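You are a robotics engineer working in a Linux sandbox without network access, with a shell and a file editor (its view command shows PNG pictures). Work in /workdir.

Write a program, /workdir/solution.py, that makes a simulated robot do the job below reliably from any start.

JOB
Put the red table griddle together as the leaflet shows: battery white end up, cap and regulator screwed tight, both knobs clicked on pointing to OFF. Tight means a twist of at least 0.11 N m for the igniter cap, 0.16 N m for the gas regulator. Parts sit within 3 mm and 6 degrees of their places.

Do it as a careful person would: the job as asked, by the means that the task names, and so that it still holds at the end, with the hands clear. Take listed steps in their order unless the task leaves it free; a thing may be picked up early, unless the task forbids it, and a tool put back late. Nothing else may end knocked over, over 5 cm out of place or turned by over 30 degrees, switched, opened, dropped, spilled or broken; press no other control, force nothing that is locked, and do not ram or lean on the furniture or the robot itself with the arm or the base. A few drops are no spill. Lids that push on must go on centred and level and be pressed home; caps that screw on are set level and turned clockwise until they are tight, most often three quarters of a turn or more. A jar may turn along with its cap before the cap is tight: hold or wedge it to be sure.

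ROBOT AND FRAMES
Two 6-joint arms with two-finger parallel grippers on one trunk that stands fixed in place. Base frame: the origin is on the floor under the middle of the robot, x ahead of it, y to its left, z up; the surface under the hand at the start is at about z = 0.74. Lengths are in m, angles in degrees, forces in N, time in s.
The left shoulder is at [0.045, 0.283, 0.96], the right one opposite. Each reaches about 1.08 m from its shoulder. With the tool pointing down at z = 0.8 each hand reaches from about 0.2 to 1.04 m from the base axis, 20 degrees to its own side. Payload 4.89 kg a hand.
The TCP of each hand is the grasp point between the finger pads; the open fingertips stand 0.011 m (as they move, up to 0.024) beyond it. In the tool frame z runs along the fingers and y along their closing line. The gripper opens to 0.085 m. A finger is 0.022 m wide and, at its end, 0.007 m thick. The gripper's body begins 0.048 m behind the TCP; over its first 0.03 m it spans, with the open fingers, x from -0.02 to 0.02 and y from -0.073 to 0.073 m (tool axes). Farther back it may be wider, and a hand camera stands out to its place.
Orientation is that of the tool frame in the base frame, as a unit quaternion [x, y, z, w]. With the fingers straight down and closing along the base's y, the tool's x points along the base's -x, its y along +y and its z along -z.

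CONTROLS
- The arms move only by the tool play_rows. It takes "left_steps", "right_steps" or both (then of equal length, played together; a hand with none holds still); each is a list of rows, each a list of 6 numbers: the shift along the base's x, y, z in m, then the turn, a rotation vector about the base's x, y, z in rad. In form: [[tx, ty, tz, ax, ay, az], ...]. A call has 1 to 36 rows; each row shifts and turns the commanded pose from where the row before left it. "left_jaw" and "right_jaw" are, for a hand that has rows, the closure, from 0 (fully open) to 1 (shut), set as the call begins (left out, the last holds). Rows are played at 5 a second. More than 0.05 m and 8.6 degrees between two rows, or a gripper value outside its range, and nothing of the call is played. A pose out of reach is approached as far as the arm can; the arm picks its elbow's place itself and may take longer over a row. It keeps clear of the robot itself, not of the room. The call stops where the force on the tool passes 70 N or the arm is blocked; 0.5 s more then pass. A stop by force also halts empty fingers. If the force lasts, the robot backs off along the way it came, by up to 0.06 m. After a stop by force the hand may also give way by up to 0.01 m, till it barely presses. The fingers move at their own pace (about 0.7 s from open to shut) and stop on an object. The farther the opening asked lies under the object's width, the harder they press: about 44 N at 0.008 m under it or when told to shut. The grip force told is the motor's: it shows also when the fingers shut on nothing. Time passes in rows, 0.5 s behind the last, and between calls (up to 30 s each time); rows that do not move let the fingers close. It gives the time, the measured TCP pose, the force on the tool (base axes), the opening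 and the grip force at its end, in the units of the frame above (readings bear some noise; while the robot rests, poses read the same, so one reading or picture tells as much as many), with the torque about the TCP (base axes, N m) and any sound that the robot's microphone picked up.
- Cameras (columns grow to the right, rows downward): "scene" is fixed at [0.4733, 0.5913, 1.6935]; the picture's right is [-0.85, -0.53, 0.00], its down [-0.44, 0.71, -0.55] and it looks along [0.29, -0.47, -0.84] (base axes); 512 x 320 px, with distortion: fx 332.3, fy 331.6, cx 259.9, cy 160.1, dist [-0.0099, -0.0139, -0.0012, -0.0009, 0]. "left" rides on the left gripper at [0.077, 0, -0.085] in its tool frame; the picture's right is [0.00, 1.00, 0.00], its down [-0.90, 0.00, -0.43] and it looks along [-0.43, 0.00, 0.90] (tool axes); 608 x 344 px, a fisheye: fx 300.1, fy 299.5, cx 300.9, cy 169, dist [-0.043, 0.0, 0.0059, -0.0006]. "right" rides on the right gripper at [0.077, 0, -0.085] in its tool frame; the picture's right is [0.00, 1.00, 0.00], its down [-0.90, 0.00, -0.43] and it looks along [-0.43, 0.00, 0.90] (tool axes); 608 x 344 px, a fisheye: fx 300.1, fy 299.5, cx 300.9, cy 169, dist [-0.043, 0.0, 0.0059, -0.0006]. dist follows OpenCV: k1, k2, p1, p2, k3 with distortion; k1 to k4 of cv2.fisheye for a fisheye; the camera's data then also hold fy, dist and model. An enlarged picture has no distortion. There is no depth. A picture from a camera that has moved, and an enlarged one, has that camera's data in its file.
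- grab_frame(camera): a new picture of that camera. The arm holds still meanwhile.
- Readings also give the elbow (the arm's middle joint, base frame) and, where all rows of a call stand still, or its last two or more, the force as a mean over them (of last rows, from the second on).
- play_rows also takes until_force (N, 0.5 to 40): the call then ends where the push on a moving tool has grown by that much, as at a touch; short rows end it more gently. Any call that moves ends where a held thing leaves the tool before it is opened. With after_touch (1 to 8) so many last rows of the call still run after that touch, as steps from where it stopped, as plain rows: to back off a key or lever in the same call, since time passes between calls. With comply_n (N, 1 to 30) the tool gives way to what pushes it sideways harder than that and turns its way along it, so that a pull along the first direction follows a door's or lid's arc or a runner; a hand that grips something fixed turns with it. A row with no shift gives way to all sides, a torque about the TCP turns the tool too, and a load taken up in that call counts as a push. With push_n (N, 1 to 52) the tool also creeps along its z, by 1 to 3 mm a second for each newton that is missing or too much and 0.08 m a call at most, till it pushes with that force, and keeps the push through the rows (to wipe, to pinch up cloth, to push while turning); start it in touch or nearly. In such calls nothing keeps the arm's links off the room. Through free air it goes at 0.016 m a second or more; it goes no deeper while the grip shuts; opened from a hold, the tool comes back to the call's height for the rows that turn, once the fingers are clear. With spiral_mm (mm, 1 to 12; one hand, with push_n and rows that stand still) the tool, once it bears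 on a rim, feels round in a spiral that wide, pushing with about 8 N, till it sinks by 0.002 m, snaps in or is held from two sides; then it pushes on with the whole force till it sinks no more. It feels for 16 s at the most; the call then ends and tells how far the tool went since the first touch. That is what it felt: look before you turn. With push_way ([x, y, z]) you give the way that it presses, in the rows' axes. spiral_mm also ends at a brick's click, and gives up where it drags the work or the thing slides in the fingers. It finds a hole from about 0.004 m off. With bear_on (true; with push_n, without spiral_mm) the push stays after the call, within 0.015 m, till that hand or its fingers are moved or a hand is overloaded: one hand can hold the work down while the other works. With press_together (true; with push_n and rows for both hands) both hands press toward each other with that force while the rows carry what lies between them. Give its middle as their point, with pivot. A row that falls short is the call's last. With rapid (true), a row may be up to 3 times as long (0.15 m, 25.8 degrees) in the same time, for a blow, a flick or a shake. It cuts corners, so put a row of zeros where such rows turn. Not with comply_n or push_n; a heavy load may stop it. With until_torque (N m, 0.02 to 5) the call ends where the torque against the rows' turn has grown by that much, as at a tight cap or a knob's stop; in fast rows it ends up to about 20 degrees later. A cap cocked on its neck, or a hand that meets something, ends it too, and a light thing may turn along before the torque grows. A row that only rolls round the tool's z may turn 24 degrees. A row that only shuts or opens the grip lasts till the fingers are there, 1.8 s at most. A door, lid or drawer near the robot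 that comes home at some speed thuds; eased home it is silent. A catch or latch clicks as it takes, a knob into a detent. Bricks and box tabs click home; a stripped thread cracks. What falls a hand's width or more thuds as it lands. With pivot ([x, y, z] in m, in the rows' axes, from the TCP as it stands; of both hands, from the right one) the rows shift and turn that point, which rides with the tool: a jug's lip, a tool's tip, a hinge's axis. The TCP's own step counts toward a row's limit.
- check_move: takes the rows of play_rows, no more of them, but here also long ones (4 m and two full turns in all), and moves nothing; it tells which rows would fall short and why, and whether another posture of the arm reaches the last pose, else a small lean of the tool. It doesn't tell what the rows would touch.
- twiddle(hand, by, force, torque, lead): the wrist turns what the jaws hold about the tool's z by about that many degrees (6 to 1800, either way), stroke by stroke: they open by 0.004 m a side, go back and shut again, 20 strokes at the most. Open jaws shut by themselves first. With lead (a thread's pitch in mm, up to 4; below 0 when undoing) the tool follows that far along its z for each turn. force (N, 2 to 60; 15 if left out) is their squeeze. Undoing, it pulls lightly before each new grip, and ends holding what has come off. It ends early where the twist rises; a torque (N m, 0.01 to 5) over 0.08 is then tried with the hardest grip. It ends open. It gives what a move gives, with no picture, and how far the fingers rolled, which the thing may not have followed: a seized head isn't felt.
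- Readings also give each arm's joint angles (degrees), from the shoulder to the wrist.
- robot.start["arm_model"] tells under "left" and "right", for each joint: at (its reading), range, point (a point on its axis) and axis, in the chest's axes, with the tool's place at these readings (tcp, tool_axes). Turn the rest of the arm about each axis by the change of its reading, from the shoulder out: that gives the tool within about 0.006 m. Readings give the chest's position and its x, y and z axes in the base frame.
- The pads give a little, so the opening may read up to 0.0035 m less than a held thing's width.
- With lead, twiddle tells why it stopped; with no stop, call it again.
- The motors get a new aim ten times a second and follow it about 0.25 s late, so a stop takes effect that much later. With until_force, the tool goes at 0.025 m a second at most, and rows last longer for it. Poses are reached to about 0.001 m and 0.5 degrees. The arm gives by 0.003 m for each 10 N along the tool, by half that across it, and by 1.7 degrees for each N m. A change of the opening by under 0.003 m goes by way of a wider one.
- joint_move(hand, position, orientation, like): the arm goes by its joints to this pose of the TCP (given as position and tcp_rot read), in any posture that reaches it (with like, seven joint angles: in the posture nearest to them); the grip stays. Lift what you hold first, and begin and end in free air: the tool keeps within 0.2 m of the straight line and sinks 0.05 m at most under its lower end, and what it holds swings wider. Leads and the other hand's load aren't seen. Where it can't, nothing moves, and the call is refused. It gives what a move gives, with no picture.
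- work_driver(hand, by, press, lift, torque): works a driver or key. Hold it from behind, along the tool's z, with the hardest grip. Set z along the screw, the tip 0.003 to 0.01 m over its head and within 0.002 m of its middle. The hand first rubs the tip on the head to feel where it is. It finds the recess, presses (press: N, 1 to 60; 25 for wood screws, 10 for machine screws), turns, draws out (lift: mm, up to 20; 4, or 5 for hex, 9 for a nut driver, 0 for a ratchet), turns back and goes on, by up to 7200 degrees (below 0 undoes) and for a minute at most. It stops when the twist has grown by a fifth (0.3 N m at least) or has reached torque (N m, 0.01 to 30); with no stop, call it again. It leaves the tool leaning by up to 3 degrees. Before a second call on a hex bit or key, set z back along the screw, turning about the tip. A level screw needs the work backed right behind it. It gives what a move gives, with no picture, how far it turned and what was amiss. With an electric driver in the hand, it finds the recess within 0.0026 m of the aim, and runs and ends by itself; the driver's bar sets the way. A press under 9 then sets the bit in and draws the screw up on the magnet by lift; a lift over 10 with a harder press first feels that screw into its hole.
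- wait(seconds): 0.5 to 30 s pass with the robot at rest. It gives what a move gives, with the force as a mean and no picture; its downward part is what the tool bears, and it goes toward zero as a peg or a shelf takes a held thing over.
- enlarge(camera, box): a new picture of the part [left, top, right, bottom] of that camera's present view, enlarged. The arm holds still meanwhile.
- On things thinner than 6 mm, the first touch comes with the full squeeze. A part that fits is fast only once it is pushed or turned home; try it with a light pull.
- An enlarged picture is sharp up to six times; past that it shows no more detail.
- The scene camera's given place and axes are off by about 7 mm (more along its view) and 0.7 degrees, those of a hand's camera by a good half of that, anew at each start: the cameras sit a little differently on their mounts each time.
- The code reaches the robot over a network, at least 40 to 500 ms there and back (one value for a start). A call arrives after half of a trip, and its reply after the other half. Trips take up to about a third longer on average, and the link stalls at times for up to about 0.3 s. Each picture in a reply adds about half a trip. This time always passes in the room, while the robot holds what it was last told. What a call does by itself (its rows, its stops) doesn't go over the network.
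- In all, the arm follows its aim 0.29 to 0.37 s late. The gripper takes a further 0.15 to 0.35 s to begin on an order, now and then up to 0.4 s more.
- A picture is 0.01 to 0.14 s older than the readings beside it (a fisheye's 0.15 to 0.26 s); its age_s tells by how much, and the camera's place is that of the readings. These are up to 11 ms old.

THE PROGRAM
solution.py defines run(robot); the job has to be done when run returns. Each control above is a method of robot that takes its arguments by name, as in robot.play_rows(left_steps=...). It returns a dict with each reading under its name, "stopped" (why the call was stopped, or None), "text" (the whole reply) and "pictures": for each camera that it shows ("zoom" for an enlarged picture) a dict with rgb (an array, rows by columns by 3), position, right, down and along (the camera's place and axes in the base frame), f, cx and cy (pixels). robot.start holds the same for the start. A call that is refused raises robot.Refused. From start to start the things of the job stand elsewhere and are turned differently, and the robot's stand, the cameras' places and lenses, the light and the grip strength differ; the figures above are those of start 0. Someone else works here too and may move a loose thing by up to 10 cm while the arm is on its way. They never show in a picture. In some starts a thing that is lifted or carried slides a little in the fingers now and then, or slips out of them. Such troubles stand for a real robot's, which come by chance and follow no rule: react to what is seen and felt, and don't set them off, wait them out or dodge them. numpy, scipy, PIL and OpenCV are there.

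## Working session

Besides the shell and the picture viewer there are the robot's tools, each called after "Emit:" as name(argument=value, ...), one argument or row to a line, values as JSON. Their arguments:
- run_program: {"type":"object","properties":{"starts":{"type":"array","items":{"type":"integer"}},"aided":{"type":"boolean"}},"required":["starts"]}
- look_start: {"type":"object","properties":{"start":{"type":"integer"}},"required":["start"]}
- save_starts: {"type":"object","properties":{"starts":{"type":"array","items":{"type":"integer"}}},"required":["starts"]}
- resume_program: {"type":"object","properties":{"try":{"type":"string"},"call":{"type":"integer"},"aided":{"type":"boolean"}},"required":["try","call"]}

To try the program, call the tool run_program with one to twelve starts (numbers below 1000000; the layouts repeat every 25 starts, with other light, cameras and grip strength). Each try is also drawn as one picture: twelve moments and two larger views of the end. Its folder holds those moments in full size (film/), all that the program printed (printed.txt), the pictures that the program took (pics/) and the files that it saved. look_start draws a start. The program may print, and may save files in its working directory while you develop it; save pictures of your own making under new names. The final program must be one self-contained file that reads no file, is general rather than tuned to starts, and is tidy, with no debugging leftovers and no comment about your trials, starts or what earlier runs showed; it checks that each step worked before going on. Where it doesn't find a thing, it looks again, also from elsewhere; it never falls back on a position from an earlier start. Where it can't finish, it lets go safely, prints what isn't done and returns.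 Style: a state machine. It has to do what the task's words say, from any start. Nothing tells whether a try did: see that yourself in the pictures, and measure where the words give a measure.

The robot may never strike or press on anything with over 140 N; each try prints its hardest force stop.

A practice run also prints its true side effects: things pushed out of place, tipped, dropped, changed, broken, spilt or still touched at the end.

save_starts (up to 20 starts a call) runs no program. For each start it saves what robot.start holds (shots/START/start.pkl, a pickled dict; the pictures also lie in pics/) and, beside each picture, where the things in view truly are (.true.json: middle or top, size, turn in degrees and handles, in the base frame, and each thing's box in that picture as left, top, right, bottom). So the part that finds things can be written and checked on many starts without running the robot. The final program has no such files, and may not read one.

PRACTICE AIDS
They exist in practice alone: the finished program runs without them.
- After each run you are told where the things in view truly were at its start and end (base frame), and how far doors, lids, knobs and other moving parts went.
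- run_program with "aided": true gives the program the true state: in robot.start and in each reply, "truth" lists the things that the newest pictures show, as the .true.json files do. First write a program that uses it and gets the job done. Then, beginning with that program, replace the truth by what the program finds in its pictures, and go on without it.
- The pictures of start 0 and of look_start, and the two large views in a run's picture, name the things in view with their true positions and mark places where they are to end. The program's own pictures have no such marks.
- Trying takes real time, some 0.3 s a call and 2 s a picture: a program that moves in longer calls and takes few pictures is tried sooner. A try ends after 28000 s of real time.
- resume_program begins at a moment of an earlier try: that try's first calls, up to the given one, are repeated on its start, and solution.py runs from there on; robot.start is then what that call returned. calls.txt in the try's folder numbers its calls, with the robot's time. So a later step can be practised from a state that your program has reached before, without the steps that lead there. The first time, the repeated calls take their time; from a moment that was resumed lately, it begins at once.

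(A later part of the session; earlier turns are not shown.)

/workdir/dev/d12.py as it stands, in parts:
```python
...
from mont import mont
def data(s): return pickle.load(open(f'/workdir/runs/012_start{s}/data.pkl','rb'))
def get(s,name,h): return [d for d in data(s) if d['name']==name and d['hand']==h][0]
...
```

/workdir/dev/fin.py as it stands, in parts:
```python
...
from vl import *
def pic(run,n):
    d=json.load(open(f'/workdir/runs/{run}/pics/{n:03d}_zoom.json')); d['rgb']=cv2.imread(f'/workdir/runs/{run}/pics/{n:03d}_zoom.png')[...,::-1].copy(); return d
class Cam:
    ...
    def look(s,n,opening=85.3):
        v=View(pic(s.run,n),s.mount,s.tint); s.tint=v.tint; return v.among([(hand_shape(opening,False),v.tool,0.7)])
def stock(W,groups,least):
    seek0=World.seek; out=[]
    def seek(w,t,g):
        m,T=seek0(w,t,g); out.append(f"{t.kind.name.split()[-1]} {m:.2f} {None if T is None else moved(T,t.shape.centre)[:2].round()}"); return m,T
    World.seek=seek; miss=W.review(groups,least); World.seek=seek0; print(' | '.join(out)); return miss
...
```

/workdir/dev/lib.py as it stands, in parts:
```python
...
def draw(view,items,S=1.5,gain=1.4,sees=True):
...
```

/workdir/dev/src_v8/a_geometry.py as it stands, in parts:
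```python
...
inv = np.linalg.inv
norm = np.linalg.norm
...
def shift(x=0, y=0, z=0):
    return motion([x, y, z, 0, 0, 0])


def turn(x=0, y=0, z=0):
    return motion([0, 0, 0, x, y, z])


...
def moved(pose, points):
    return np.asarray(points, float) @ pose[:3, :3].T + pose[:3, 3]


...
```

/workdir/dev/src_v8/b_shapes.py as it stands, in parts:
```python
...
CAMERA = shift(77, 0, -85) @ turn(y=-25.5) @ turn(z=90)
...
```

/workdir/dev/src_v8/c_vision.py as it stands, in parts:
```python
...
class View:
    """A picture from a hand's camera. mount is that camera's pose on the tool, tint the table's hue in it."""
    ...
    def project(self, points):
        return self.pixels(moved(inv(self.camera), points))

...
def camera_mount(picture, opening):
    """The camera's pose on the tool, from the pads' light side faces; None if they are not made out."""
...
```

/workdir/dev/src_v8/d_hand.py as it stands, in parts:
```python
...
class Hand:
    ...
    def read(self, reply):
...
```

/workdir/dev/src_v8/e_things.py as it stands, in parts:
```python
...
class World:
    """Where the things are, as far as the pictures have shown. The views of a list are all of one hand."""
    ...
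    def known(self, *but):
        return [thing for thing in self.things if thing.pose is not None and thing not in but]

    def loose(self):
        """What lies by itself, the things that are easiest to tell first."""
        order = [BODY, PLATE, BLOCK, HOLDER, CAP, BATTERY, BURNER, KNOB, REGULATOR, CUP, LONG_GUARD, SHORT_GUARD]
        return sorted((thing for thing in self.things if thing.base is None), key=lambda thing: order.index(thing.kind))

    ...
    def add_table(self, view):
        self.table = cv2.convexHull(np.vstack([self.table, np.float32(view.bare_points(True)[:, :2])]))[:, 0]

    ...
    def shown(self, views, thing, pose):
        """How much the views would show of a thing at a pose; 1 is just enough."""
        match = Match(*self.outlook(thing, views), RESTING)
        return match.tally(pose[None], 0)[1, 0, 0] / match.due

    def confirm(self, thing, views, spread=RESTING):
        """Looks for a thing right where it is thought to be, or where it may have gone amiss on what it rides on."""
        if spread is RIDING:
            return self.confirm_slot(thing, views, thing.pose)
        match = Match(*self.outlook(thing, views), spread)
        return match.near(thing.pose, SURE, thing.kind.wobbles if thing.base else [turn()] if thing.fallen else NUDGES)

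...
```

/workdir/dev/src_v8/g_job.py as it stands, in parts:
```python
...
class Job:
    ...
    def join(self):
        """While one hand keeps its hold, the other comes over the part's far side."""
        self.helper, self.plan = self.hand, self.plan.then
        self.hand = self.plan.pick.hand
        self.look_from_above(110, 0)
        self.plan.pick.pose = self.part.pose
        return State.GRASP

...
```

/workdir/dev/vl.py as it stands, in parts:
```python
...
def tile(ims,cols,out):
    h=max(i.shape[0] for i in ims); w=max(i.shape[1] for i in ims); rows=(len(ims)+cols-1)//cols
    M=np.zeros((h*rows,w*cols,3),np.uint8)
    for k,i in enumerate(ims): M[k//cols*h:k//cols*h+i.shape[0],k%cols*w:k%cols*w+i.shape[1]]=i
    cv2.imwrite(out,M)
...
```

View /workdir/pics/v.png

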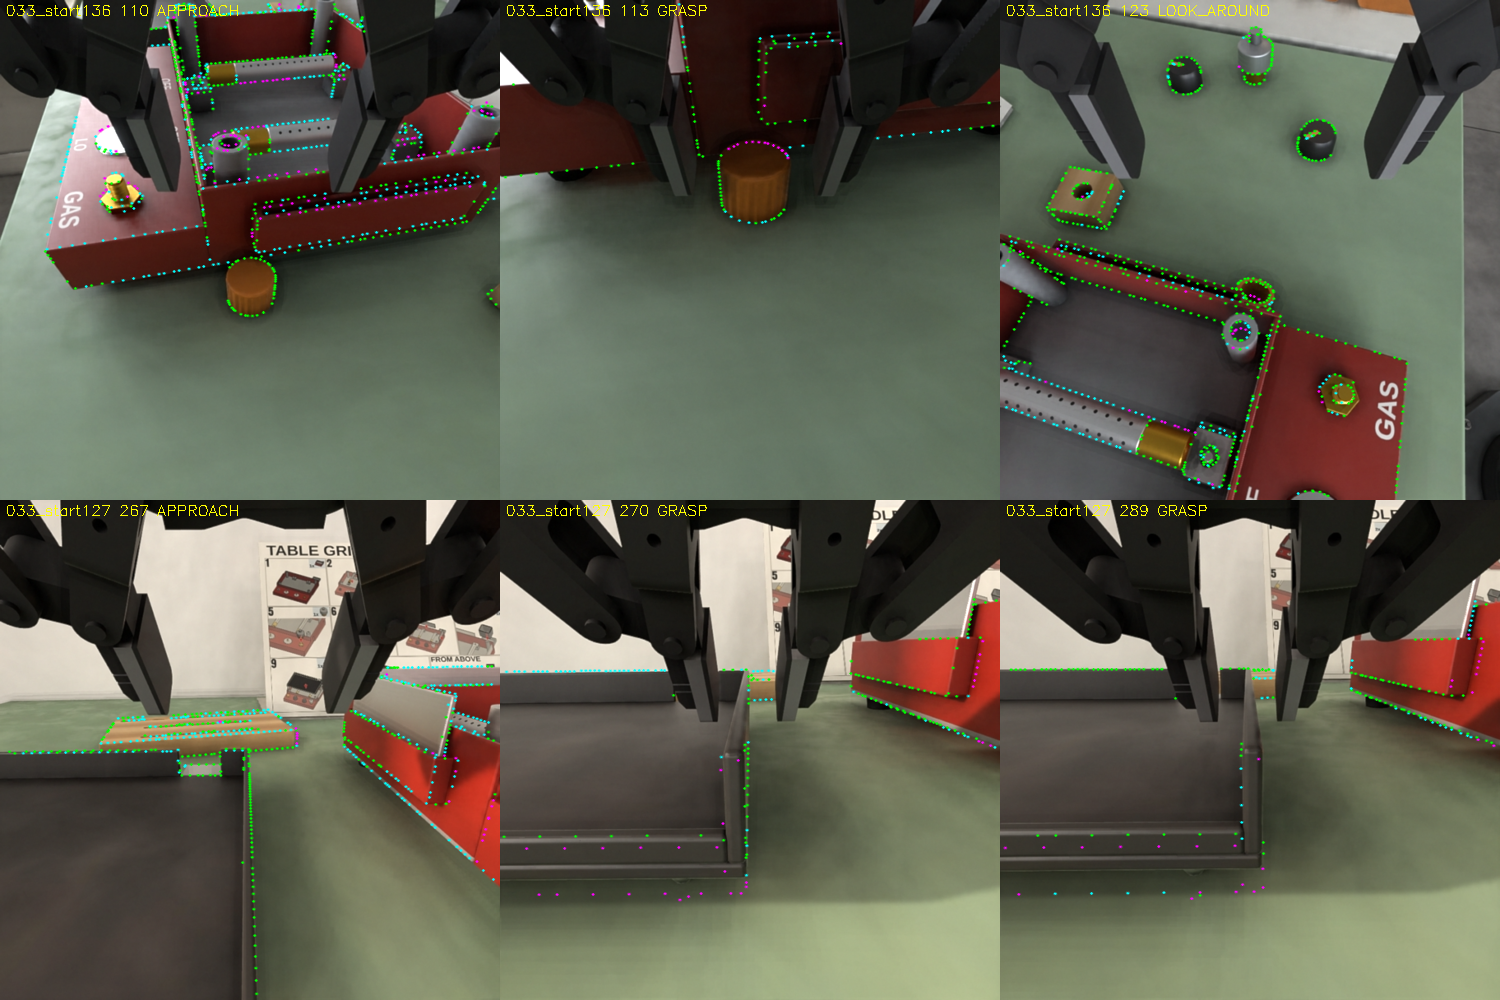

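```bash
cd /workdir/dev; python - <<'E'
s=open('fin.py').read()
s=s.replace("""def pic(run,n):
""","""def shots(run): return dict(zip([int(l.split()[0]) for l in open(f'/workdir/runs/{run}/calls.txt') if 'enlarge' in l],sorted(int(f.split('/')[-1].split('_')[0]) for f in glob.glob(f'/workdir/runs/{run}/pics/*_zoom.png'))))
def pic(run,n):
    n=shots(run)[n]
""")
open('fin.py','w').write(s)
E
OMP_NUM_THREADS=1 python fin.py 036_start12 && echo drawn
```

```text
body 0.80 [782.  82.] | plate 0.81 [724. 430.] | block 0.89 [972. 377.] | holder 0.83 [ 909. -201.] | cap 0.95 [ 837. -246.] | tube 0.89 [ 795. -110.] | tube 0.82 [ 775. -187.] | knob 0.80 [ 783. -252.] | knob 0.77 [ 693. -268.] | regulator 0.87 [ 849. -321.] | cup 0.89 [ 919. -281.]
drawn
```

```bash
cd /workdir/dev; cat > t32.py <<'E'
from fin import *
run='036_start12'
print(pic(run,6)['rgb'].shape,[(n,np.round(pic(run,n)['position'],2).tolist()) for n in (18,20,22,38,40,43,45,47,50)])
for o in (51,51.6):
    Cs=[Cam(run,'left'),Cam(run,'right')]
    for c,n in zip(Cs,(2,4)): c.mount=camera_mount(pic(run,n),o); print(o,vec(inv(CAMERA)@c.mount))
    L,R=Cs; V={'right':[R.look(n) for n in (6,8)],'left':[L.look(n) for n in (11,13,15)]}; W=World()
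    for v in V['right']+V['left']: W.add_table(v)
    stock(W,V.values(),.76)
G=[R.look(n) for n in (18,20,22)]
print([(t.kind.name,round(W.confirm(t,G)[0],2)) for t in W.loose() if t.pose is not None and W.shown(G,t,t.pose)>1])
ims=[draw(v,[(t.shape,t.pose) for t in W.known()],.82) for v in V['right']+G]
v=View(pic('036_start13',4),CAMERA); ims.append(draw(v,[],.82))
tile(ims,3,'/workdir/pics/v.png')
E
OMP_NUM_THREADS=1 python t32.py && echo drawn
```

```text
(608, 608, 3) [(18, [0.7, -0.24, 0.98]), (20, [0.66, -0.27, 0.99]), (22, [0.7, -0.3, 0.98]), (38, [0.68, -0.22, 1.1]), (40, [0.68, -0.14, 1.1]), (43, [0.68, 0.26, 1.09]), (45, [0.68, 0.5, 1.09]), (47, [0.8, 0.58, 1.1]), (50, [0.73, -0.13, 0.92])]
51 [ 0.25 -0.02 -1.42  0.1  -0.22  0.09]
51 [ 0.04  5.37  2.9  -0.01  0.13 -0.48]
body 0.79 [782.  82.] | plate 0.80 [724. 430.] | block 0.89 [971. 377.] | holder 0.84 [ 910. -201.] | cap 0.95 [ 837. -246.] | tube 0.90 [ 795. -109.] | tube 0.82 [ 775. -187.] | knob 0.79 [ 783. -252.] | knob 0.79 [ 694. -268.] | regulator 0.88 [ 849. -321.] | cup 0.90 [ 919. -281.]
51.6 [ 0.21 -0.48 -2.48 -0.01 -0.21  0.07]
51.6 [ 0.13  5.16  1.77  0.01  0.07 -0.48]
body 0.79 [781.  82.] | plate 0.84 [724. 430.] | block 0.87 [972. 377.] | holder 0.84 [ 909. -201.] | cap 0.95 [ 837. -247.] | tube 0.89 [ 795. -110.] | tube 0.83 [ 774. -187.] | knob 0.82 [ 783. -252.] | knob 0.79 [ 693. -268.] | regulator 0.87 [ 849. -322.] | cup 0.89 [ 919. -282.]
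[('igniter cap', np.float64(0.7)), ('burner tube', np.float64(0.76)), ('burner tube', np.float64(0.7)), ('knob', np.float64(0.62)), ('knob', np.float64(0.59)), ('gas regulator', np.float64(0.64))]
drawn
```

View /workdir/pics/v.png

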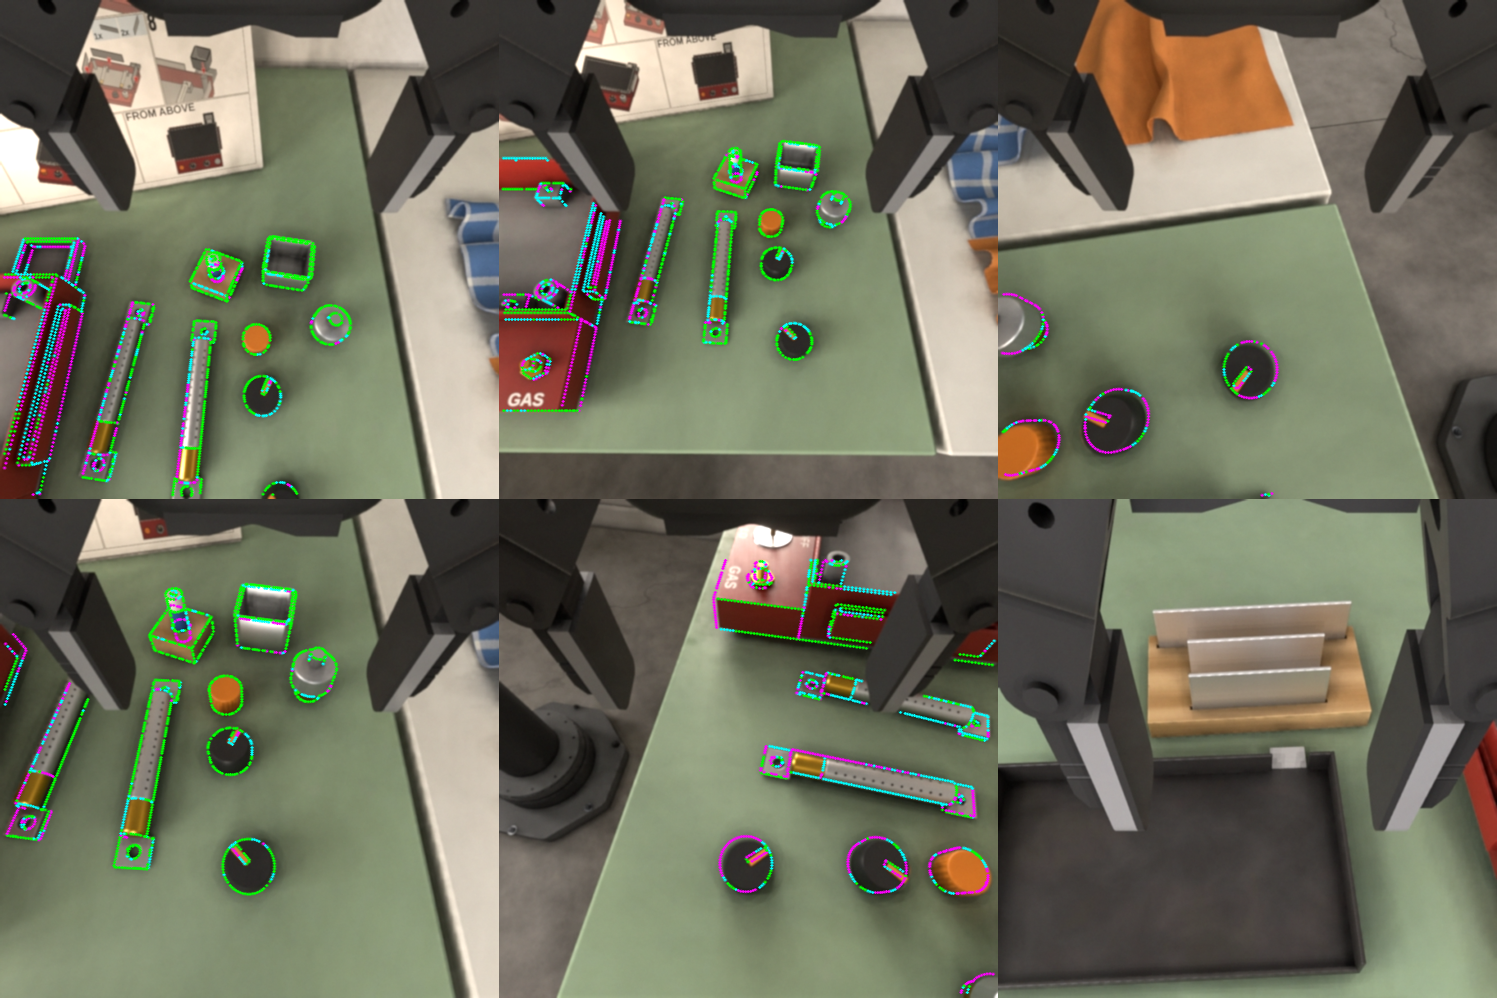

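Emit:
run_program(
  starts=[15,16,17,18,19,20,21,22,23,24],
)

```text
start 15: the program ran to its end; ended at 928 s after 320 calls; force stops 0; side effects: none; picture: runs/037_start15/film.png
truly, at the start (base frame, m): table griddle body middle [0.808, 0.079, 0.781], turned -92.0 degrees; burner tube middle [0.8, -0.125, 0.749], turned -94.0 degrees; burner tube middle [0.767, -0.181, 0.749], turned -85.0 degrees; igniter battery middle [0.953, -0.175, 0.771], turned -100.0 degrees; short wind guard middle [0.904, 0.371, 0.772], turned -79.0 degrees; short wind guard middle [0.943, 0.379, 0.772], turned -79.0 degrees; long wind guard middle [0.982, 0.386, 0.772], turned -79.0 degrees; drip cup middle [0.93, -0.252, 0.76], turned -74.0 degrees; small cooking plate middle [0.741, 0.411, 0.759], turned -93.0 degrees; control knob middle [0.773, -0.245, 0.75], turned -48.0 degrees; control knob middle [0.717, -0.312, 0.75], turned -92.0 degrees; igniter cap middle [0.845, -0.242, 0.75], turned -92.0 degrees; gas regulator middle [0.841, -0.296, 0.765], turned -76.0 degrees; orange napkin middle [0.725, -0.641, 0.746]
truly, at the end (base frame, m): table griddle body middle [0.79, 0.08, 0.781], turned -92.0 degrees; burner tube middle [0.805, 0.14, 0.783], turned -92.0 degrees; burner tube middle [0.801, 0.02, 0.783], turned -91.0 degrees; igniter battery middle [0.672, 0.194, 0.781], turned -103.0 degrees; short wind guard middle [0.806, 0.225, 0.8], turned -2.0 degrees; short wind guard middle [0.799, -0.066, 0.8], turned -2.0 degrees; long wind guard middle [0.898, 0.112, 0.8], turned -92.0 degrees; drip cup middle [0.916, -0.025, 0.786], turned -92.0 degrees; small cooking plate middle [0.813, 0.08, 0.827], turned -91.0 degrees; control knob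 middle [0.668, 0.041, 0.798], turned -91.0 degrees; control knob middle [0.67, 0.127, 0.798], turned -91.0 degrees; igniter cap middle [0.672, 0.194, 0.798], turned -144.0 degrees; gas regulator middle [0.666, -0.026, 0.815], turned -66.0 degrees; orange napkin middle [0.725, -0.641, 0.746]; folded grey t-shirt middle [0.443, 0.774, 0.771], turned 1.0 degrees; folded grey t-shirt middle [0.439, 0.783, 0.75], turned -1.0 degrees
CARRY: the right hand fell short: stopped in row 8 (right hand): the held thing left the tool; the commanded pose is now the measured one
The griddle is put together.

start 16: the program ran to its end; ended at 789 s after 317 calls; force stops 0; side effects: none; picture: runs/037_start16/film.png
truly, at the start (base frame, m): table griddle body middle [0.829, 0.088, 0.781], turned -87.0 degrees; burner tube middle [0.708, -0.102, 0.749], turned -91.0 degrees; burner tube middle [0.722, -0.176, 0.749], turned -102.0 degrees; igniter battery middle [0.88, -0.171, 0.771], turned -103.0 degrees; short wind guard middle [0.959, 0.385, 0.772], turned -90.0 degrees; short wind guard middle [0.999, 0.385, 0.772], turned -90.0 degrees; long wind guard middle [1.039, 0.385, 0.772], turned -90.0 degrees; drip cup middle [0.949, -0.256, 0.76], turned -66.0 degrees; small cooking plate middle [0.724, 0.416, 0.759], turned -92.0 degrees; control knob middle [0.645, -0.248, 0.75], turned -68.0 degrees; control knob middle [0.744, -0.333, 0.75], turned -109.0 degrees; igniter cap middle [0.734, -0.269, 0.75], turned -100.0 degrees; gas regulator middle [0.861, -0.3, 0.765], turned -118.0 degrees; battery holder middle [0.88, -0.171, 0.75], turned -103.0 degrees
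truly, at the end (base frame, m): table griddle body middle [0.794, 0.088, 0.781], turned -87.0 degrees; burner tube middle [0.803, 0.148, 0.783], turned -87.0 degrees; burner tube middle [0.808, 0.029, 0.783], turned -87.0 degrees; short wind guard middle [0.797, 0.234, 0.8], turned 3.0 degrees; short wind guard middle [0.813, -0.056, 0.8], turned 3.0 degrees; long wind guard middle [0.9, 0.129, 0.8], turned -87.0 degrees; drip cup middle [0.93, -0.008, 0.786], turned -87.0 degrees; small cooking plate middle [0.816, 0.089, 0.827], turned -87.0 degrees; control knob middle [0.671, 0.124, 0.798], turned -87.0 degrees; control knob middle [0.675, 0.038, 0.798], turned -87.0 degrees; igniter cap middle [0.667, 0.191, 0.798], turned -134.0 degrees; gas regulator middle [0.679, -0.029, 0.815], turned -107.0 degrees; orange napkin middle [0.725, -0.641, 0.746]; folded grey t-shirt middle [0.443, 0.774, 0.771], turned 1.0 degrees; folded grey t-shirt middle [0.439, 0.783, 0.75], turned -1.0 degrees
The griddle is put together.

start 17: the program ran to its end; ended at 847 s after 322 calls; force stops 0; side effects: none; picture: runs/037_start17/film.png
truly, at the start (base frame, m): table griddle body middle [0.866, 0.092, 0.781], turned -83.0 degrees; burner tube middle [0.761, -0.118, 0.749], turned -90.0 degrees; burner tube middle [0.709, -0.171, 0.749], turned -87.0 degrees; igniter battery middle [0.902, -0.137, 0.771], turned -96.0 degrees; short wind guard middle [0.87, 0.391, 0.772], turned -88.0 degrees; short wind guard middle [0.909, 0.392, 0.772], turned -88.0 degrees; long wind guard middle [0.949, 0.394, 0.772], turned -88.0 degrees; drip cup middle [1.022, -0.236, 0.76], turned -66.0 degrees; small cooking plate middle [0.723, 0.438, 0.759],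 turned -89.0 degrees; control knob middle [0.666, -0.237, 0.75], turned -56.0 degrees; control knob middle [0.692, -0.319, 0.75], turned -86.0 degrees; igniter cap middle [0.882, -0.233, 0.75], turned -79.0 degrees; gas regulator middle [0.843, -0.32, 0.765], turned -96.0 degrees; battery holder middle [0.902, -0.137, 0.75], turned -96.0 degrees
truly, at the end (base frame, m): table griddle body middle [0.781, 0.081, 0.781], turned -83.0 degrees; burner tube middle [0.786, 0.142, 0.783], turned -83.0 degrees; burner tube middle [0.8, 0.023, 0.783], turned -83.0 degrees; short wind guard middle [0.774, 0.227, 0.8], turned 7.0 degrees; short wind guard middle [0.811, -0.061, 0.8], turned 7.0 degrees; long wind guard middle [0.882, 0.13, 0.8], turned -83.0 degrees; drip cup middle [0.923, -0.004, 0.786], turned -83.0 degrees; small cooking plate middle [0.803, 0.085, 0.827], turned -83.0 degrees; control knob middle [0.656, 0.109, 0.798], turned -83.0 degrees; control knob middle [0.666, 0.024, 0.798], turned -82.0 degrees; igniter cap middle [0.647, 0.176, 0.798], turned -100.0 degrees; gas regulator middle [0.675, -0.043, 0.815], turned -81.0 degrees; folded grey t-shirt middle [0.443, 0.774, 0.771], turned 1.0 degrees; orange napkin middle [0.725, -0.641, 0.746]; folded grey t-shirt middle [0.439, 0.783, 0.75], turned -1.0 degrees
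AIM: the burner tube is not made out in the fingers
RECOVER: the right hand fell short: stopped in row 1 (right hand): the held thing left the tool; the commanded pose is now the measured one
The griddle is put together.

start 18: the program ran to its end; ended at 743 s after 315 calls; force stops 0; side effects: none; picture: runs/037_start18/film.png
truly, at the start (base frame, m): table griddle body middle [0.881, 0.083, 0.781], turned -92.0 degrees; burner tube middle [0.785, -0.124, 0.749], turned -88.0 degrees; burner tube middle [0.774, -0.172, 0.749], turned -90.0 degrees; igniter battery middle [0.918, -0.146, 0.771], turned -87.0 degrees; short wind guard middle [0.909, 0.401, 0.772], turned -85.0 degrees; short wind guard middle [0.949, 0.405, 0.772], turned -85.0 degrees; long wind guard middle [0.989, 0.409, 0.772], turned -85.0 degrees; drip cup middle [0.904, -0.245, 0.76], turned -75.0 degrees; small cooking plate middle [0.753, 0.448, 0.759], turned -90.0 degrees; control knob middle [0.647, -0.146, 0.75], turned -79.0 degrees; control knob middle [0.801, -0.337, 0.75], turned -120.0 degrees; igniter cap middle [0.737, -0.221, 0.75], turned -76.0 degrees; gas regulator middle [0.878, -0.347, 0.765], turned -78.0 degrees; battery holder middle [0.918, -0.146, 0.75], turned -87.0 degrees; guard block middle [0.949, 0.405, 0.75], turned -85.0 degrees
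truly, at the end (base frame, m): table griddle body middle [0.789, 0.087, 0.781], turned -91.0 degrees; burner tube middle [0.803, 0.148, 0.783], turned -91.0 degrees; burner tube middle [0.8, 0.028, 0.783], turned -91.0 degrees; igniter battery middle [0.671, 0.201, 0.781], turned -84.0 degrees; short wind guard middle [0.803, 0.232, 0.8], turned -1.0 degrees; short wind guard middle [0.798, -0.059, 0.8], turned -1.0 degrees; long wind guard middle [0.897, 0.12, 0.8], turned -91.0 degrees; drip cup middle [0.916, -0.017, 0.786], turned -91.0 degrees; small cooking plate middle [0.811, 0.087, 0.827], turned -91.0 degrees; control knob middle [0.669, 0.133, 0.798], turned -90.0 degrees; control knob middle [0.667, 0.047, 0.798], turned -92.0 degrees; igniter cap middle [0.671, 0.2, 0.798], turned -102.0 degrees; gas regulator middle [0.666, -0.02, 0.815], turned -67.0 degrees; orange napkin middle [0.725, -0.641, 0.746]; folded grey t-shirt middle [0.443, 0.774, 0.771], turned 1.0 degrees; folded grey t-shirt middle [0.439, 0.783, 0.75], turned -1.0 degrees
The griddle is put together.

start 19: the program ran to its end; ended at 826 s after 325 calls; force stops 0; side effects: none; picture: runs/037_start19/film.png
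truly, at the start (base frame, m): table griddle body middle [0.87, 0.092, 0.781], turned -96.0 degrees; burner tube middle [0.754, -0.122, 0.749], turned -93.0 degrees; burner tube middle [0.742, -0.187, 0.749], turned -89.0 degrees; igniter battery middle [0.903, -0.13, 0.771], turned -77.0 degrees; short wind guard middle [0.911, 0.409, 0.772], turned -84.0 degrees; short wind guard middle [0.95, 0.413, 0.772], turned -84.0 degrees; long wind guard middle [0.99, 0.418, 0.772], turned -84.0 degrees; drip cup middle [0.996, -0.158, 0.76], turned -72.0 degrees; small cooking plate middle [0.738, 0.433, 0.759], turned -91.0 degrees; control knob middle [0.727, -0.247, 0.75], turned -73.0 degrees; control knob middle [0.636, -0.294, 0.75], turned -129.0 degrees; igniter cap middle [0.807, -0.243, 0.75], turned -96.0 degrees; gas regulator middle [0.895, -0.327, 0.765], turned -72.0 degrees; guard block middle [0.95, 0.413, 0.75], turned -84.0 degrees; battery holder middle [0.903, -0.13, 0.75], turned -77.0 degrees
truly, at the end (base frame, m): table griddle body middle [0.786, 0.102, 0.781], turned -97.0 degrees; burner tube middle [0.804, 0.16, 0.783], turned -97.0 degrees; burner tube middle [0.79, 0.042, 0.783], turned -97.0 degrees; igniter battery middle [0.679, 0.225, 0.781], turned -82.0 degrees; short wind guard middle [0.814, 0.246, 0.8], turned -7.0 degrees; short wind guard middle [0.78, -0.044, 0.8], turned -6.0 degrees; long wind guard middle [0.897, 0.124, 0.8], turned -97.0 degrees; drip cup middle [0.902, -0.014, 0.786], turned -97.0 degrees; small cooking plate middle [0.809, 0.099, 0.827], turned -97.0 degrees; control knob middle [0.661, 0.073, 0.798], turned -96.0 degrees; control knob middle [0.671, 0.159, 0.798], turned -98.0 degrees; igniter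 cap middle [0.678, 0.225, 0.798], turned -124.0 degrees; gas regulator middle [0.653, 0.007, 0.815], turned -72.0 degrees; orange napkin middle [0.725, -0.641, 0.746]; folded grey t-shirt middle [0.443, 0.774, 0.771], turned 1.0 degrees; folded grey t-shirt middle [0.439, 0.783, 0.75], turned -1.0 degrees
CHECK: the body is not where it was
The griddle is put together.

start 20: the program ran to its end; ended at 814 s after 339 calls; force stops 0; side effects: none; picture: runs/037_start20/film.png
truly, at the start (base frame, m): table griddle body middle [0.87, 0.075, 0.781], turned -93.0 degrees; burner tube middle [0.777, -0.117, 0.749], turned -92.0 degrees; burner tube middle [0.774, -0.179, 0.749], turned -81.0 degrees; igniter battery middle [0.902, -0.142, 0.771], turned -102.0 degrees; short wind guard middle [0.894, 0.379, 0.772], turned -98.0 degrees; short wind guard middle [0.934, 0.373, 0.772], turned -98.0 degrees; long wind guard middle [0.974, 0.367, 0.772], turned -98.0 degrees; drip cup middle [0.99, -0.128, 0.76], turned -84.0 degrees; small cooking plate middle [0.737, 0.413, 0.759], turned -94.0 degrees; control knob middle [0.73, -0.251, 0.75], turned -42.0 degrees; control knob middle [0.745, -0.325, 0.75], turned -118.0 degrees; igniter cap middle [0.874, -0.246, 0.75], turned -82.0 degrees; gas regulator middle [0.846, -0.331, 0.765], turned -81.0 degrees
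truly, at the end (base frame, m): table griddle body middle [0.785, 0.082, 0.781], turned -93.0 degrees; burner tube middle [0.8, 0.141, 0.783], turned -93.0 degrees; burner tube middle [0.793, 0.022, 0.783], turned -93.0 degrees; short wind guard middle [0.805, 0.227, 0.8], turned -3.0 degrees; short wind guard middle [0.789, -0.065, 0.8], turned -3.0 degrees; long wind guard middle [0.895, 0.111, 0.8], turned -93.0 degrees; drip cup middle [0.907, -0.028, 0.786], turned -93.0 degrees; small cooking plate middle [0.807, 0.081, 0.827], turned -93.0 degrees; control knob middle [0.661, 0.046, 0.798], turned -94.0 degrees; control knob middle [0.666, 0.131, 0.798], turned -93.0 degrees; igniter cap middle [0.67, 0.198, 0.798], turned -121.0 degrees; gas regulator middle [0.658, -0.021, 0.815], turned -83.0 degrees; folded grey t-shirt middle [0.443, 0.774, 0.771], turned 1.0 degrees; orange napkin middle [0.725, -0.641, 0.746]; folded grey t-shirt middle [0.439, 0.783, 0.75], turned -1.0 degrees
The griddle is put together.

start 21: the program ran to its end; ended at 737 s after 300 calls; force stops 0; side effects: none; picture: runs/037_start21/film.png
truly, at the start (base frame, m): table griddle body middle [0.801, 0.086, 0.781], turned -95.0 degrees; burner tube middle [0.771, -0.111, 0.749], turned -94.0 degrees; burner tube middle [0.748, -0.175, 0.749], turned -91.0 degrees; igniter battery middle [0.916, -0.159, 0.771], turned -68.0 degrees; short wind guard middle [0.921, 0.449, 0.772], turned -110.0 degrees; short wind guard middle [0.958, 0.436, 0.772], turned -110.0 degrees; long wind guard middle [0.996, 0.422, 0.772], turned -110.0 degrees; drip cup middle [0.904, -0.265, 0.76], turned -102.0 degrees; small cooking plate middle [0.742, 0.445, 0.759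], turned -85.0 degrees; control knob middle [0.746, -0.245, 0.75], turned -46.0 degrees; control knob middle [0.762, -0.339, 0.75], turned -86.0 degrees; igniter cap middle [0.813, -0.252, 0.75], turned -83.0 degrees; gas regulator middle [0.838, -0.311, 0.765], turned -109.0 degrees; battery holder middle [0.916, -0.159, 0.75], turned -68.0 degrees; orange napkin middle [0.725, -0.641, 0.746]
truly, at the end (base frame, m): table griddle body middle [0.786, 0.088, 0.781], turned -95.0 degrees; burner tube middle [0.792, 0.027, 0.783], turned -95.0 degrees; burner tube middle [0.804, 0.146, 0.783], turned -95.0 degrees; igniter battery middle [0.675, 0.208, 0.781], turned -82.0 degrees; short wind guard middle [0.811, 0.233, 0.8], turned 175.0 degrees; short wind guard middle [0.785, -0.058, 0.8], turned 175.0 degrees; long wind guard middle [0.897, 0.113, 0.8], turned 85.0 degrees; drip cup middle [0.905, -0.025, 0.786], turned -95.0 degrees; small cooking plate middle [0.808, 0.087, 0.827], turned -95.0 degrees; control knob middle [0.662, 0.055, 0.798], turned -95.0 degrees; control knob middle [0.669, 0.141, 0.798], turned -95.0 degrees; igniter cap middle [0.675, 0.208, 0.798], turned -122.0 degrees; gas regulator middle [0.656, -0.012, 0.815], turned -110.0 degrees; orange napkin middle [0.725, -0.641, 0.746]; folded grey t-shirt middle [0.443, 0.774, 0.771], turned 1.0 degrees; folded grey t-shirt middle [0.439, 0.783, 0.75], turned -1.0 degrees
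The griddle is put together.

start 22: the program ran to its end; ended at 767 s after 317 calls; force stops 0; side effects: none; picture: runs/037_start22/film.png
truly, at the start (base frame, m): table griddle body middle [0.791, 0.096, 0.781], turned -86.0 degrees; burner tube middle [0.783, -0.111, 0.749], turned -94.0 degrees; burner tube middle [0.761, -0.185, 0.749], turned -90.0 degrees; igniter battery middle [0.917, -0.154, 0.771], turned -58.0 degrees; short wind guard middle [0.907, 0.4, 0.772], turned -82.0 degrees; short wind guard middle [0.947, 0.405, 0.772], turned -82.0 degrees; long wind guard middle [0.987, 0.41, 0.772], turned -82.0 degrees; drip cup middle [0.903, -0.265, 0.76], turned -93.0 degrees; small cooking plate middle [0.723, 0.447, 0.759], turned -95.0 degrees; control knob middle [0.658, -0.256, 0.75], turned -60.0 degrees; control knob middle [0.722, -0.313, 0.75], turned -111.0 degrees; igniter cap middle [0.791, -0.255, 0.75], turned -102.0 degrees; gas regulator middle [0.889, -0.331, 0.765], turned -63.0 degrees; battery holder middle [0.917, -0.154, 0.75], turned -58.0 degrees
truly, at the end (base frame, m): table griddle body middle [0.79, 0.096, 0.781], turned -86.0 degrees; burner tube middle [0.798, 0.158, 0.783], turned -86.0 degrees; burner tube middle [0.805, 0.038, 0.783], turned -86.0 degrees; igniter battery middle [0.662, 0.197, 0.781], turned -47.0 degrees; short wind guard middle [0.792, 0.243, 0.8], turned 4.0 degrees; short wind guard middle [0.813, -0.049, 0.8], turned 4.0 degrees; long wind guard middle [0.894, 0.139, 0.8], turned -86.0 degrees; drip cup middle [0.925, 0.004, 0.786], turned -86.0 degrees; small cooking plate middle [0.813, 0.098, 0.827], turned -86.0 degrees; control knob middle [0.666,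 0.131, 0.798], turned -85.0 degrees; control knob middle [0.672, 0.045, 0.798], turned -86.0 degrees; igniter cap middle [0.662, 0.198, 0.798], turned -134.0 degrees; gas regulator middle [0.677, -0.022, 0.815], turned -79.0 degrees; orange napkin middle [0.725, -0.641, 0.746]; folded grey t-shirt middle [0.443, 0.774, 0.771], turned 1.0 degrees; folded grey t-shirt middle [0.439, 0.783, 0.75], turned -1.0 degrees
The griddle is put together.

start 23: the program ran to its end; ended at 741 s after 315 calls; force stops 0; side effects: none; picture: runs/037_start23/film.png
truly, at the start (base frame, m): table griddle body middle [0.773, 0.095, 0.781], turned -89.0 degrees; burner tube middle [0.798, -0.128, 0.749], turned -88.0 degrees; burner tube middle [0.763, -0.172, 0.749], turned -90.0 degrees; igniter battery middle [0.927, -0.17, 0.771], turned -87.0 degrees; short wind guard middle [0.922, 0.437, 0.772], turned -94.0 degrees; short wind guard middle [0.962, 0.434, 0.772], turned -94.0 degrees; long wind guard middle [1.002, 0.431, 0.772], turned -94.0 degrees; drip cup middle [0.929, -0.241, 0.76], turned -98.0 degrees; small cooking plate middle [0.747, 0.425, 0.759], turned -90.0 degrees; control knob middle [0.779, -0.248, 0.75], turned -42.0 degrees; control knob middle [0.69, -0.335, 0.75], turned -104.0 degrees; igniter cap middle [0.839, -0.28, 0.75], turned -123.0 degrees; gas regulator middle [0.855, -0.349, 0.765], turned -77.0 degrees
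truly, at the end (base frame, m): table griddle body middle [0.772, 0.095, 0.781], turned -89.0 degrees; burner tube middle [0.782, 0.155, 0.783], turned -89.0 degrees; burner tube middle [0.785, 0.036, 0.783], turned -89.0 degrees; short wind guard middle [0.78, 0.241, 0.8], turned 1.0 degrees; short wind guard middle [0.787, -0.051, 0.8], turned 1.0 degrees; long wind guard middle [0.879, 0.132, 0.8], turned -89.0 degrees; drip cup middle [0.903, -0.004, 0.786], turned -89.0 degrees; small cooking plate middle [0.795, 0.095, 0.827], turned -89.0 degrees; control knob middle [0.65, 0.135, 0.798], turned -88.0 degrees; control knob middle [0.652, 0.049, 0.798], turned -89.0 degrees; igniter cap middle [0.649, 0.202, 0.798], turned -146.0 degrees; gas regulator middle [0.654, -0.018, 0.815], turned -62.0 degrees; folded grey t-shirt middle [0.443, 0.774, 0.771], turned 1.0 degrees; orange napkin middle [0.725, -0.641, 0.746]; folded grey t-shirt middle [0.439, 0.783, 0.75], turned -1.0 degrees
The griddle is put together.

start 24: the program ran to its end; ended at 829 s after 305 calls; force stops 0; side effects: none; picture: runs/037_start24/film.png
truly, at the start (base frame, m): table griddle body middle [0.84, 0.076, 0.781], turned -90.0 degrees; burner tube middle [0.737, -0.111, 0.749], turned -85.0 degrees; burner tube middle [0.744, -0.187, 0.749], turned -89.0 degrees; igniter battery middle [0.991, -0.149, 0.771], turned -75.0 degrees; short wind guard middle [0.903, 0.434, 0.772], turned -103.0 degrees; short wind guard middle [0.942, 0.425, 0.772], turned -103.0 degrees; long wind guard middle [0.981, 0.416, 0.772], turned -103.0 degrees; drip cup middle [0.836, -0.304, 0.76], turned -95.0 degrees; small cooking plate middle [0.734, 0.457, 0.759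], turned -97.0 degrees; control knob middle [0.753, -0.251, 0.75], turned -65.0 degrees; control knob middle [0.894, -0.18, 0.75], turned -103.0 degrees; igniter cap middle [0.912, -0.273, 0.75], turned -89.0 degrees; gas regulator middle [0.913, -0.346, 0.765], turned -67.0 degrees; guard block middle [0.942, 0.425, 0.75], turned -103.0 degrees
truly, at the end (base frame, m): table griddle body middle [0.79, 0.077, 0.781], turned -90.0 degrees; burner tube middle [0.801, 0.136, 0.783], turned -90.0 degrees; burner tube middle [0.802, 0.017, 0.783], turned -89.0 degrees; igniter battery middle [0.669, 0.186, 0.781], turned -76.0 degrees; short wind guard middle [0.8, 0.222, 0.8], turned 0.0 degrees; short wind guard middle [0.803, -0.069, 0.8], turned 1.0 degrees; long wind guard middle [0.898, 0.113, 0.8], turned 90.0 degrees; drip cup middle [0.921, -0.024, 0.786], turned -89.0 degrees; small cooking plate middle [0.813, 0.077, 0.827], turned -89.0 degrees; control knob middle [0.669, 0.033, 0.798], turned -89.0 degrees; control knob middle [0.669, 0.119, 0.798], turned -89.0 degrees; igniter cap middle [0.668, 0.186, 0.798], turned -118.0 degrees; gas regulator middle [0.67, -0.034, 0.815], turned -64.0 degrees; folded grey t-shirt middle [0.443, 0.774, 0.771], turned 1.0 degrees; orange napkin middle [0.725, -0.641, 0.746]; folded grey t-shirt middle [0.439, 0.783, 0.75], turned -1.0 degrees
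The griddle is put together.
```

```bash
cd /workdir/dev; cat > t33.py <<'E'
from fin import *
# body x y yaw; then x y yaw of: burner, burner, short, short, long, cup, plate, knob, knob; x y of cap, regulator
E={12:"781 85 -89 791 145 -89 794 25 -89 790 231 -179 795 -60 -179 888 121 90 912 -16 -90 802 85 -89 660 40 -90 659 126 -90 658 193 661 -27",
13:"804 75 -86 812 136 -86 821 17 -86 806 221 4 827 -70 4 909 117 -86 940 -17 -85 827 77 -86 686 24 -86 680 109 -87 676 176 691 -43",
14:"795 82 -91 806 22 -91 808 142 -91 809 227 -1 805 -64 -1 904 116 -91 923 -22 -91 818 82 -91 675 127 -91 674 41 -91 676 194 673 -26",
15:"790 80 -92 805 140 -92 801 20 -91 806 225 -2 799 -66 -2 898 112 -92 916 -25 -92 813 80 -91 668 41 -91 670 127 -91 672 194 666 -26",
16:"794 88 -87 803 148 -87 808 29 -87 797 234 3 813 -56 3 900 129 -87 930 -8 -87 816 89 -87 671 124 -87 675 38 -87 667 191 679 -29",
17:"781 81 -83 786 142 -83 800 23 -83 774 227 7 811 -61 7 882 130 -83 923 -4 -83 803 85 -83 656 109 -83 666 24 -82 647 176 675 -43",
18:"789 87 -91 803 148 -91 800 28 -91 803 232 -1 798 -59 -1 897 120 -91 916 -17 -91 811 87 -91 669 133 -90 667 47 -92 671 200 666 -20",
19:"786 102 -97 804 160 -97 790 42 -97 814 246 -7 780 -44 -6 897 124 -97 902 -14 -97 809 99 -97 661 73 -96 671 159 -98 678 225 653 7",
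20:"785 82 -93 800 141 -93 793 22 -93 805 227 -3 789 -65 -3 895 111 -93 907 -28 -93 807 81 -93 661 46 -94 666 131 -93 670 198 658 -21",
21:"786 88 -95 792 27 -95 804 146 -95 811 233 175 785 -58 175 897 113 85 905 -25 -95 808 87 -95 662 55 -95 669 141 -95 675 208 656 -12",
22:"790 96 -86 798 158 -86 805 38 -86 792 243 4 813 -49 4 894 139 -86 925 4 -86 813 98 -86 666 131 -85 672 45 -86 662 198 677 -22",
23:"772 95 -89 782 155 -89 785 36 -89 780 241 1 787 -51 1 879 132 -89 903 -4 -89 795 95 -89 650 135 -88 652 49 -89 649 202 654 -18",
24:"790 77 -90 801 136 -90 802 17 -89 800 222 0 803 -69 1 898 113 90 921 -24 -89 813 77 -89 669 33 -89 669 119 -89 668 186 670 -34"}
seats=np.array([(0,60),(0,-60),(0,145.7),(0,-145.7),(95.7,35),(118,-102.1),(11,0),(-133,43),(-133,-43),(-133,110),(-133,-110)])
ims=[]
for s,t in E.items():
    a=np.array(t.split(),float); B=shift(*a[:2],740)@turn(z=a[2]+90)@shift(12); P=np.vstack([a[3:30].reshape(-1,3)[:,:2],a[30:].reshape(-1,2)])
    L=moved(inv(B),np.c_[P,0*P[:,0]])[:,:2]; off=norm(L[:,None]-seats,axis=2).min(1)
    d=a[5:30:3]-a[2]-[0,0,90,90,0,0,0,0,0]; per=np.array([360,360,180,180,180,180,360,360,360]); d=(d+per/2)%per-per/2
    print(s,'worst offset',off.max().round(1),'mm, turn',np.abs(d).max())
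    run=('036' if s<15 else '037')+f'_start{s}'; first=next(int(l.split()[0]) for l in open(f'/workdir/runs/{run}/calls.txt') if 'twiddle' in l)
    n=[n for n in shots(run) if n<first and pic(run,n)['position'][1]>.1][-2]; v=View(pic(run,n),CAMERA); u=v.project(np.r_[P[9],800]).astype(int)
    im=cv2.resize(cv2.getRectSubPix(pic(run,n)['rgb'],(260,260),tuple(map(float,u)))[::-1,::-1,::-1],(210,210)); cv2.putText(im,f'{s} #{n}',(4,16),0,.55,(0,255,255),2); ims.append(im)
tile(ims,7,'/workdir/pics/battery.png')
E
python t33.py; for s in 15 17 19; do echo $s; python - <<E
from fin import *
run='037_start$s'; T={int(l.split()[0]):(float(l.split()[1]),l.split()[3]) for l in open(f'/workdir/runs/{run}/calls.txt')}
print(' '.join(f"{n}:{T[n][0]:.0f}s({pic(run,n)['position'][0]*100:.0f},{pic(run,n)['position'][1]*100:.0f},{pic(run,n)['position'][2]*100:.0f})" if T[n][1]=='enlarge' else 'TW' for n in T if T[n][1]!='play_rows'))
E
done
```

```text
12 worst offset 2.0 mm, turn 1.0
13 worst offset 1.3 mm, turn 1.0
14 worst offset 1.1 mm, turn 0.0
15 worst offset 2.1 mm, turn 1.0
16 worst offset 1.4 mm, turn 0.0
17 worst offset 2.0 mm, turn 1.0
18 worst offset 1.5 mm, turn 1.0
19 worst offset 1.9 mm, turn 1.0
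20 worst offset 2.8 mm, turn 1.0
21 worst offset 1.6 mm, turn 0.0
22 worst offset 2.0 mm, turn 1.0
23 worst offset 1.5 mm, turn 1.0
24 worst offset 2.1 mm, turn 1.0
15
2:2s(50,28,111) 4:5s(58,-34,116) 6:10s(76,-24,110) 8:13s(62,-22,109) 11:20s(76,40,109) 13:23s(63,42,109) 15:27s(64,10,110) 18:65s(71,-13,92) 21:74s(71,-13,84) 24:81s(73,13,93) 32:97s(73,13,92) 34:102s(69,-19,93) 37:111s(69,-19,85) 41:119s(74,2,95) 49:135s(74,2,94) 51:139s(87,-21,93) 54:146s(87,-21,88) 59:158s(60,17,97) 67:174s(60,17,94) 69:179s(79,-29,93) 72:187s(78,-29,85) 76:197s(61,17,95) TW TW 90:310s(62,21,95) 92:316s(77,-32,94) 95:323s(76,-31,87) 102:338s(85,-31,99) 104:344s(80,-30,98) 106:349s(83,-26,99) 108:357s(77,-32,94) 111:364s(76,-31,87) 115:373s(61,-4,96) TW TW 128:511s(61,-3,98) 130:515s(64,-33,93) 133:523s(64,-33,85) 137:534s(61,11,96) 149:556s(61,10,95) 151:561s(72,-30,93) 154:569s(72,-30,85) 157:577s(61,4,96) 169:599s(61,4,95) 172:610s(73,16,97) 175:618s(73,16,91) 182:630s(71,16,96) 184:635s(89,45,94) 187:641s(89,45,90) 193:652s(86,44,94) 195:655s(94,48,94) 198:661s(94,48,90) 202:670s(90,22,98) 217:700s(84,22,96) 219:704s(90,45,95) 222:711s(90,45,89) 225:720s(72,-6,99) 235:740s(72,-0,96) 237:745s(86,44,94) 240:752s(87,44,89) 244:760s(73,23,98) 256:783s(73,29,96) 259:792s(86,-31,92) 262:800s(85,-30,86) 265:807s(82,-5,96) 276:829s(82,-5,94) 279:839s(72,1,107) 281:842s(73,15,106) 284:854s(61,28,89) 287:861s(61,28,84) 291:868s(66,55,104) 293:871s(66,55,93) 296:877s(66,55,87) 300:887s(73,22,98) 301:888s(68,-6,95) 315:917s(66,1,107) 317:920s(65,15,107)
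17
2:2s(42,25,118) 4:4s(54,40,113) 6:7s(59,-23,114) 8:9s(77,-24,109) 10:11s(62,-22,109) 13:16s(76,40,109) 15:19s(62,42,110) 17:22s(65,10,109) 19:55s(78,16,97) 22:61s(78,16,90) 28:73s(69,15,96) 31:82s(64,-13,92) 33:86s(68,-15,93) 36:93s(69,-13,85) 40:100s(71,11,95) 50:115s(71,11,93) 52:120s(63,-17,93) 55:127s(63,-17,85) 58:133s(72,2,95) 63:140s(78,-2,98) 65:144s(77,4,99) 67:149s(82,5,98) 69:168s(80,11,98) 71:173s(74,6,98) 73:177s(78,4,98) 76:194s(75,7,94) 79:203s(76,7,88) 82:209s(65,9,99) 90:230s(70,1,95) 101:246s(70,1,93) 103:249s(83,-15,94) 106:255s(82,-15,89) 110:263s(58,15,96) 118:276s(58,15,95) 120:281s(81,-25,93) 123:287s(81,-25,85) 126:295s(58,15,95) TW TW 141:402s(61,11,95) 143:407s(77,-33,94) 146:412s(77,-33,87) 149:419s(60,-7,96) TW TW 164:550s(60,-5,99) 166:554s(60,-28,93) 169:560s(60,-28,85) 172:568s(58,10,96) 185:588s(58,10,95) 187:592s(61,-31,93) 190:599s(62,-32,85) 194:607s(59,2,96) 202:622s(59,2,95) 205:631s(95,47,94) 208:636s(95,47,89) 212:643s(87,21,98) 220:658s(81,20,96) 222:661s(91,47,94) 225:666s(91,47,89) 228:675s(74,-7,99) 237:691s(73,-1,96) 239:696s(86,47,94) 242:701s(87,47,89) 245:708s(70,22,98) 257:726s(69,28,96) 260:734s(94,-31,89) 263:740s(93,-30,84) 267:747s(81,-5,94) 277:762s(82,-4,91) 280:771s(72,1,106) 282:774s(71,14,106) 285:785s(59,30,88) 288:792s(59,30,82) 292:798s(63,57,104) 294:800s(63,57,93) 297:805s(63,57,87) 301:814s(70,21,98) 302:814s(69,-7,93) 317:839s(66,-0,107) 319:841s(64,13,106)
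19
2:2s(56,31,111) 4:4s(49,-25,109) 6:7s(76,-24,110) 8:9s(62,-22,110) 11:14s(76,40,109) 13:16s(62,42,110) 15:19s(64,10,110) 17:53s(80,18,97) 20:58s(80,18,90) 27:71s(71,19,96) 29:76s(68,-12,93) 32:83s(68,-12,85) 35:89s(73,17,95) 46:105s(73,17,94) 49:113s(66,-19,93) 52:120s(67,-19,85) 56:127s(71,5,95) 67:143s(71,5,93) 69:146s(83,-15,94) 72:151s(83,-15,89) 76:160s(60,21,98) 84:173s(60,21,95) 86:177s(73,-26,93) 89:183s(73,-25,85) 93:193s(60,21,95) TW TW 106:299s(61,25,95) 108:304s(82,-35,93) 111:309s(82,-34,87) 115:318s(58,-1,96) 121:341s(58,-0,94) TW TW 134:481s(69,-6,98) 136:487s(56,-28,93) 139:493s(56,-28,85) 142:502s(60,13,96) 151:517s(60,13,95) 153:522s(65,-27,93) 156:528s(65,-27,85) 159:535s(58,8,96) 171:552s(58,7,95) 174:560s(90,48,94) 177:566s(90,49,89) 183:575s(86,48,94) 185:577s(94,49,94) 188:582s(94,49,89) 191:588s(90,20,98) 199:602s(84,21,96) 201:606s(90,48,95) 204:611s(90,49,89) 208:620s(70,-3,99) 218:636s(71,2,96) 220:640s(86,48,94) 223:645s(86,48,89) 229:654s(90,49,94) 231:655s(90,49,94) 234:660s(90,49,89) 237:666s(74,26,98) 246:681s(74,31,96) 249:688s(90,-22,89) 252:693s(90,-22,84) 256:700s(79,-3,94) 267:716s(79,-3,91) 271:723s(78,13,98) 273:727s(72,6,98) 275:731s(80,8,98) 277:735s(86,-6,98) 279:740s(84,-2,98) 281:744s(92,1,98) 284:754s(71,4,106) 286:757s(73,18,107) 289:768s(60,30,88) 292:774s(60,30,82) 295:779s(65,57,104) 297:781s(65,57,93) 300:786s(65,57,87) 304:794s(74,25,98) 305:794s(66,-2,93) 320:818s(64,5,107) 322:820s(66,19,106)
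```

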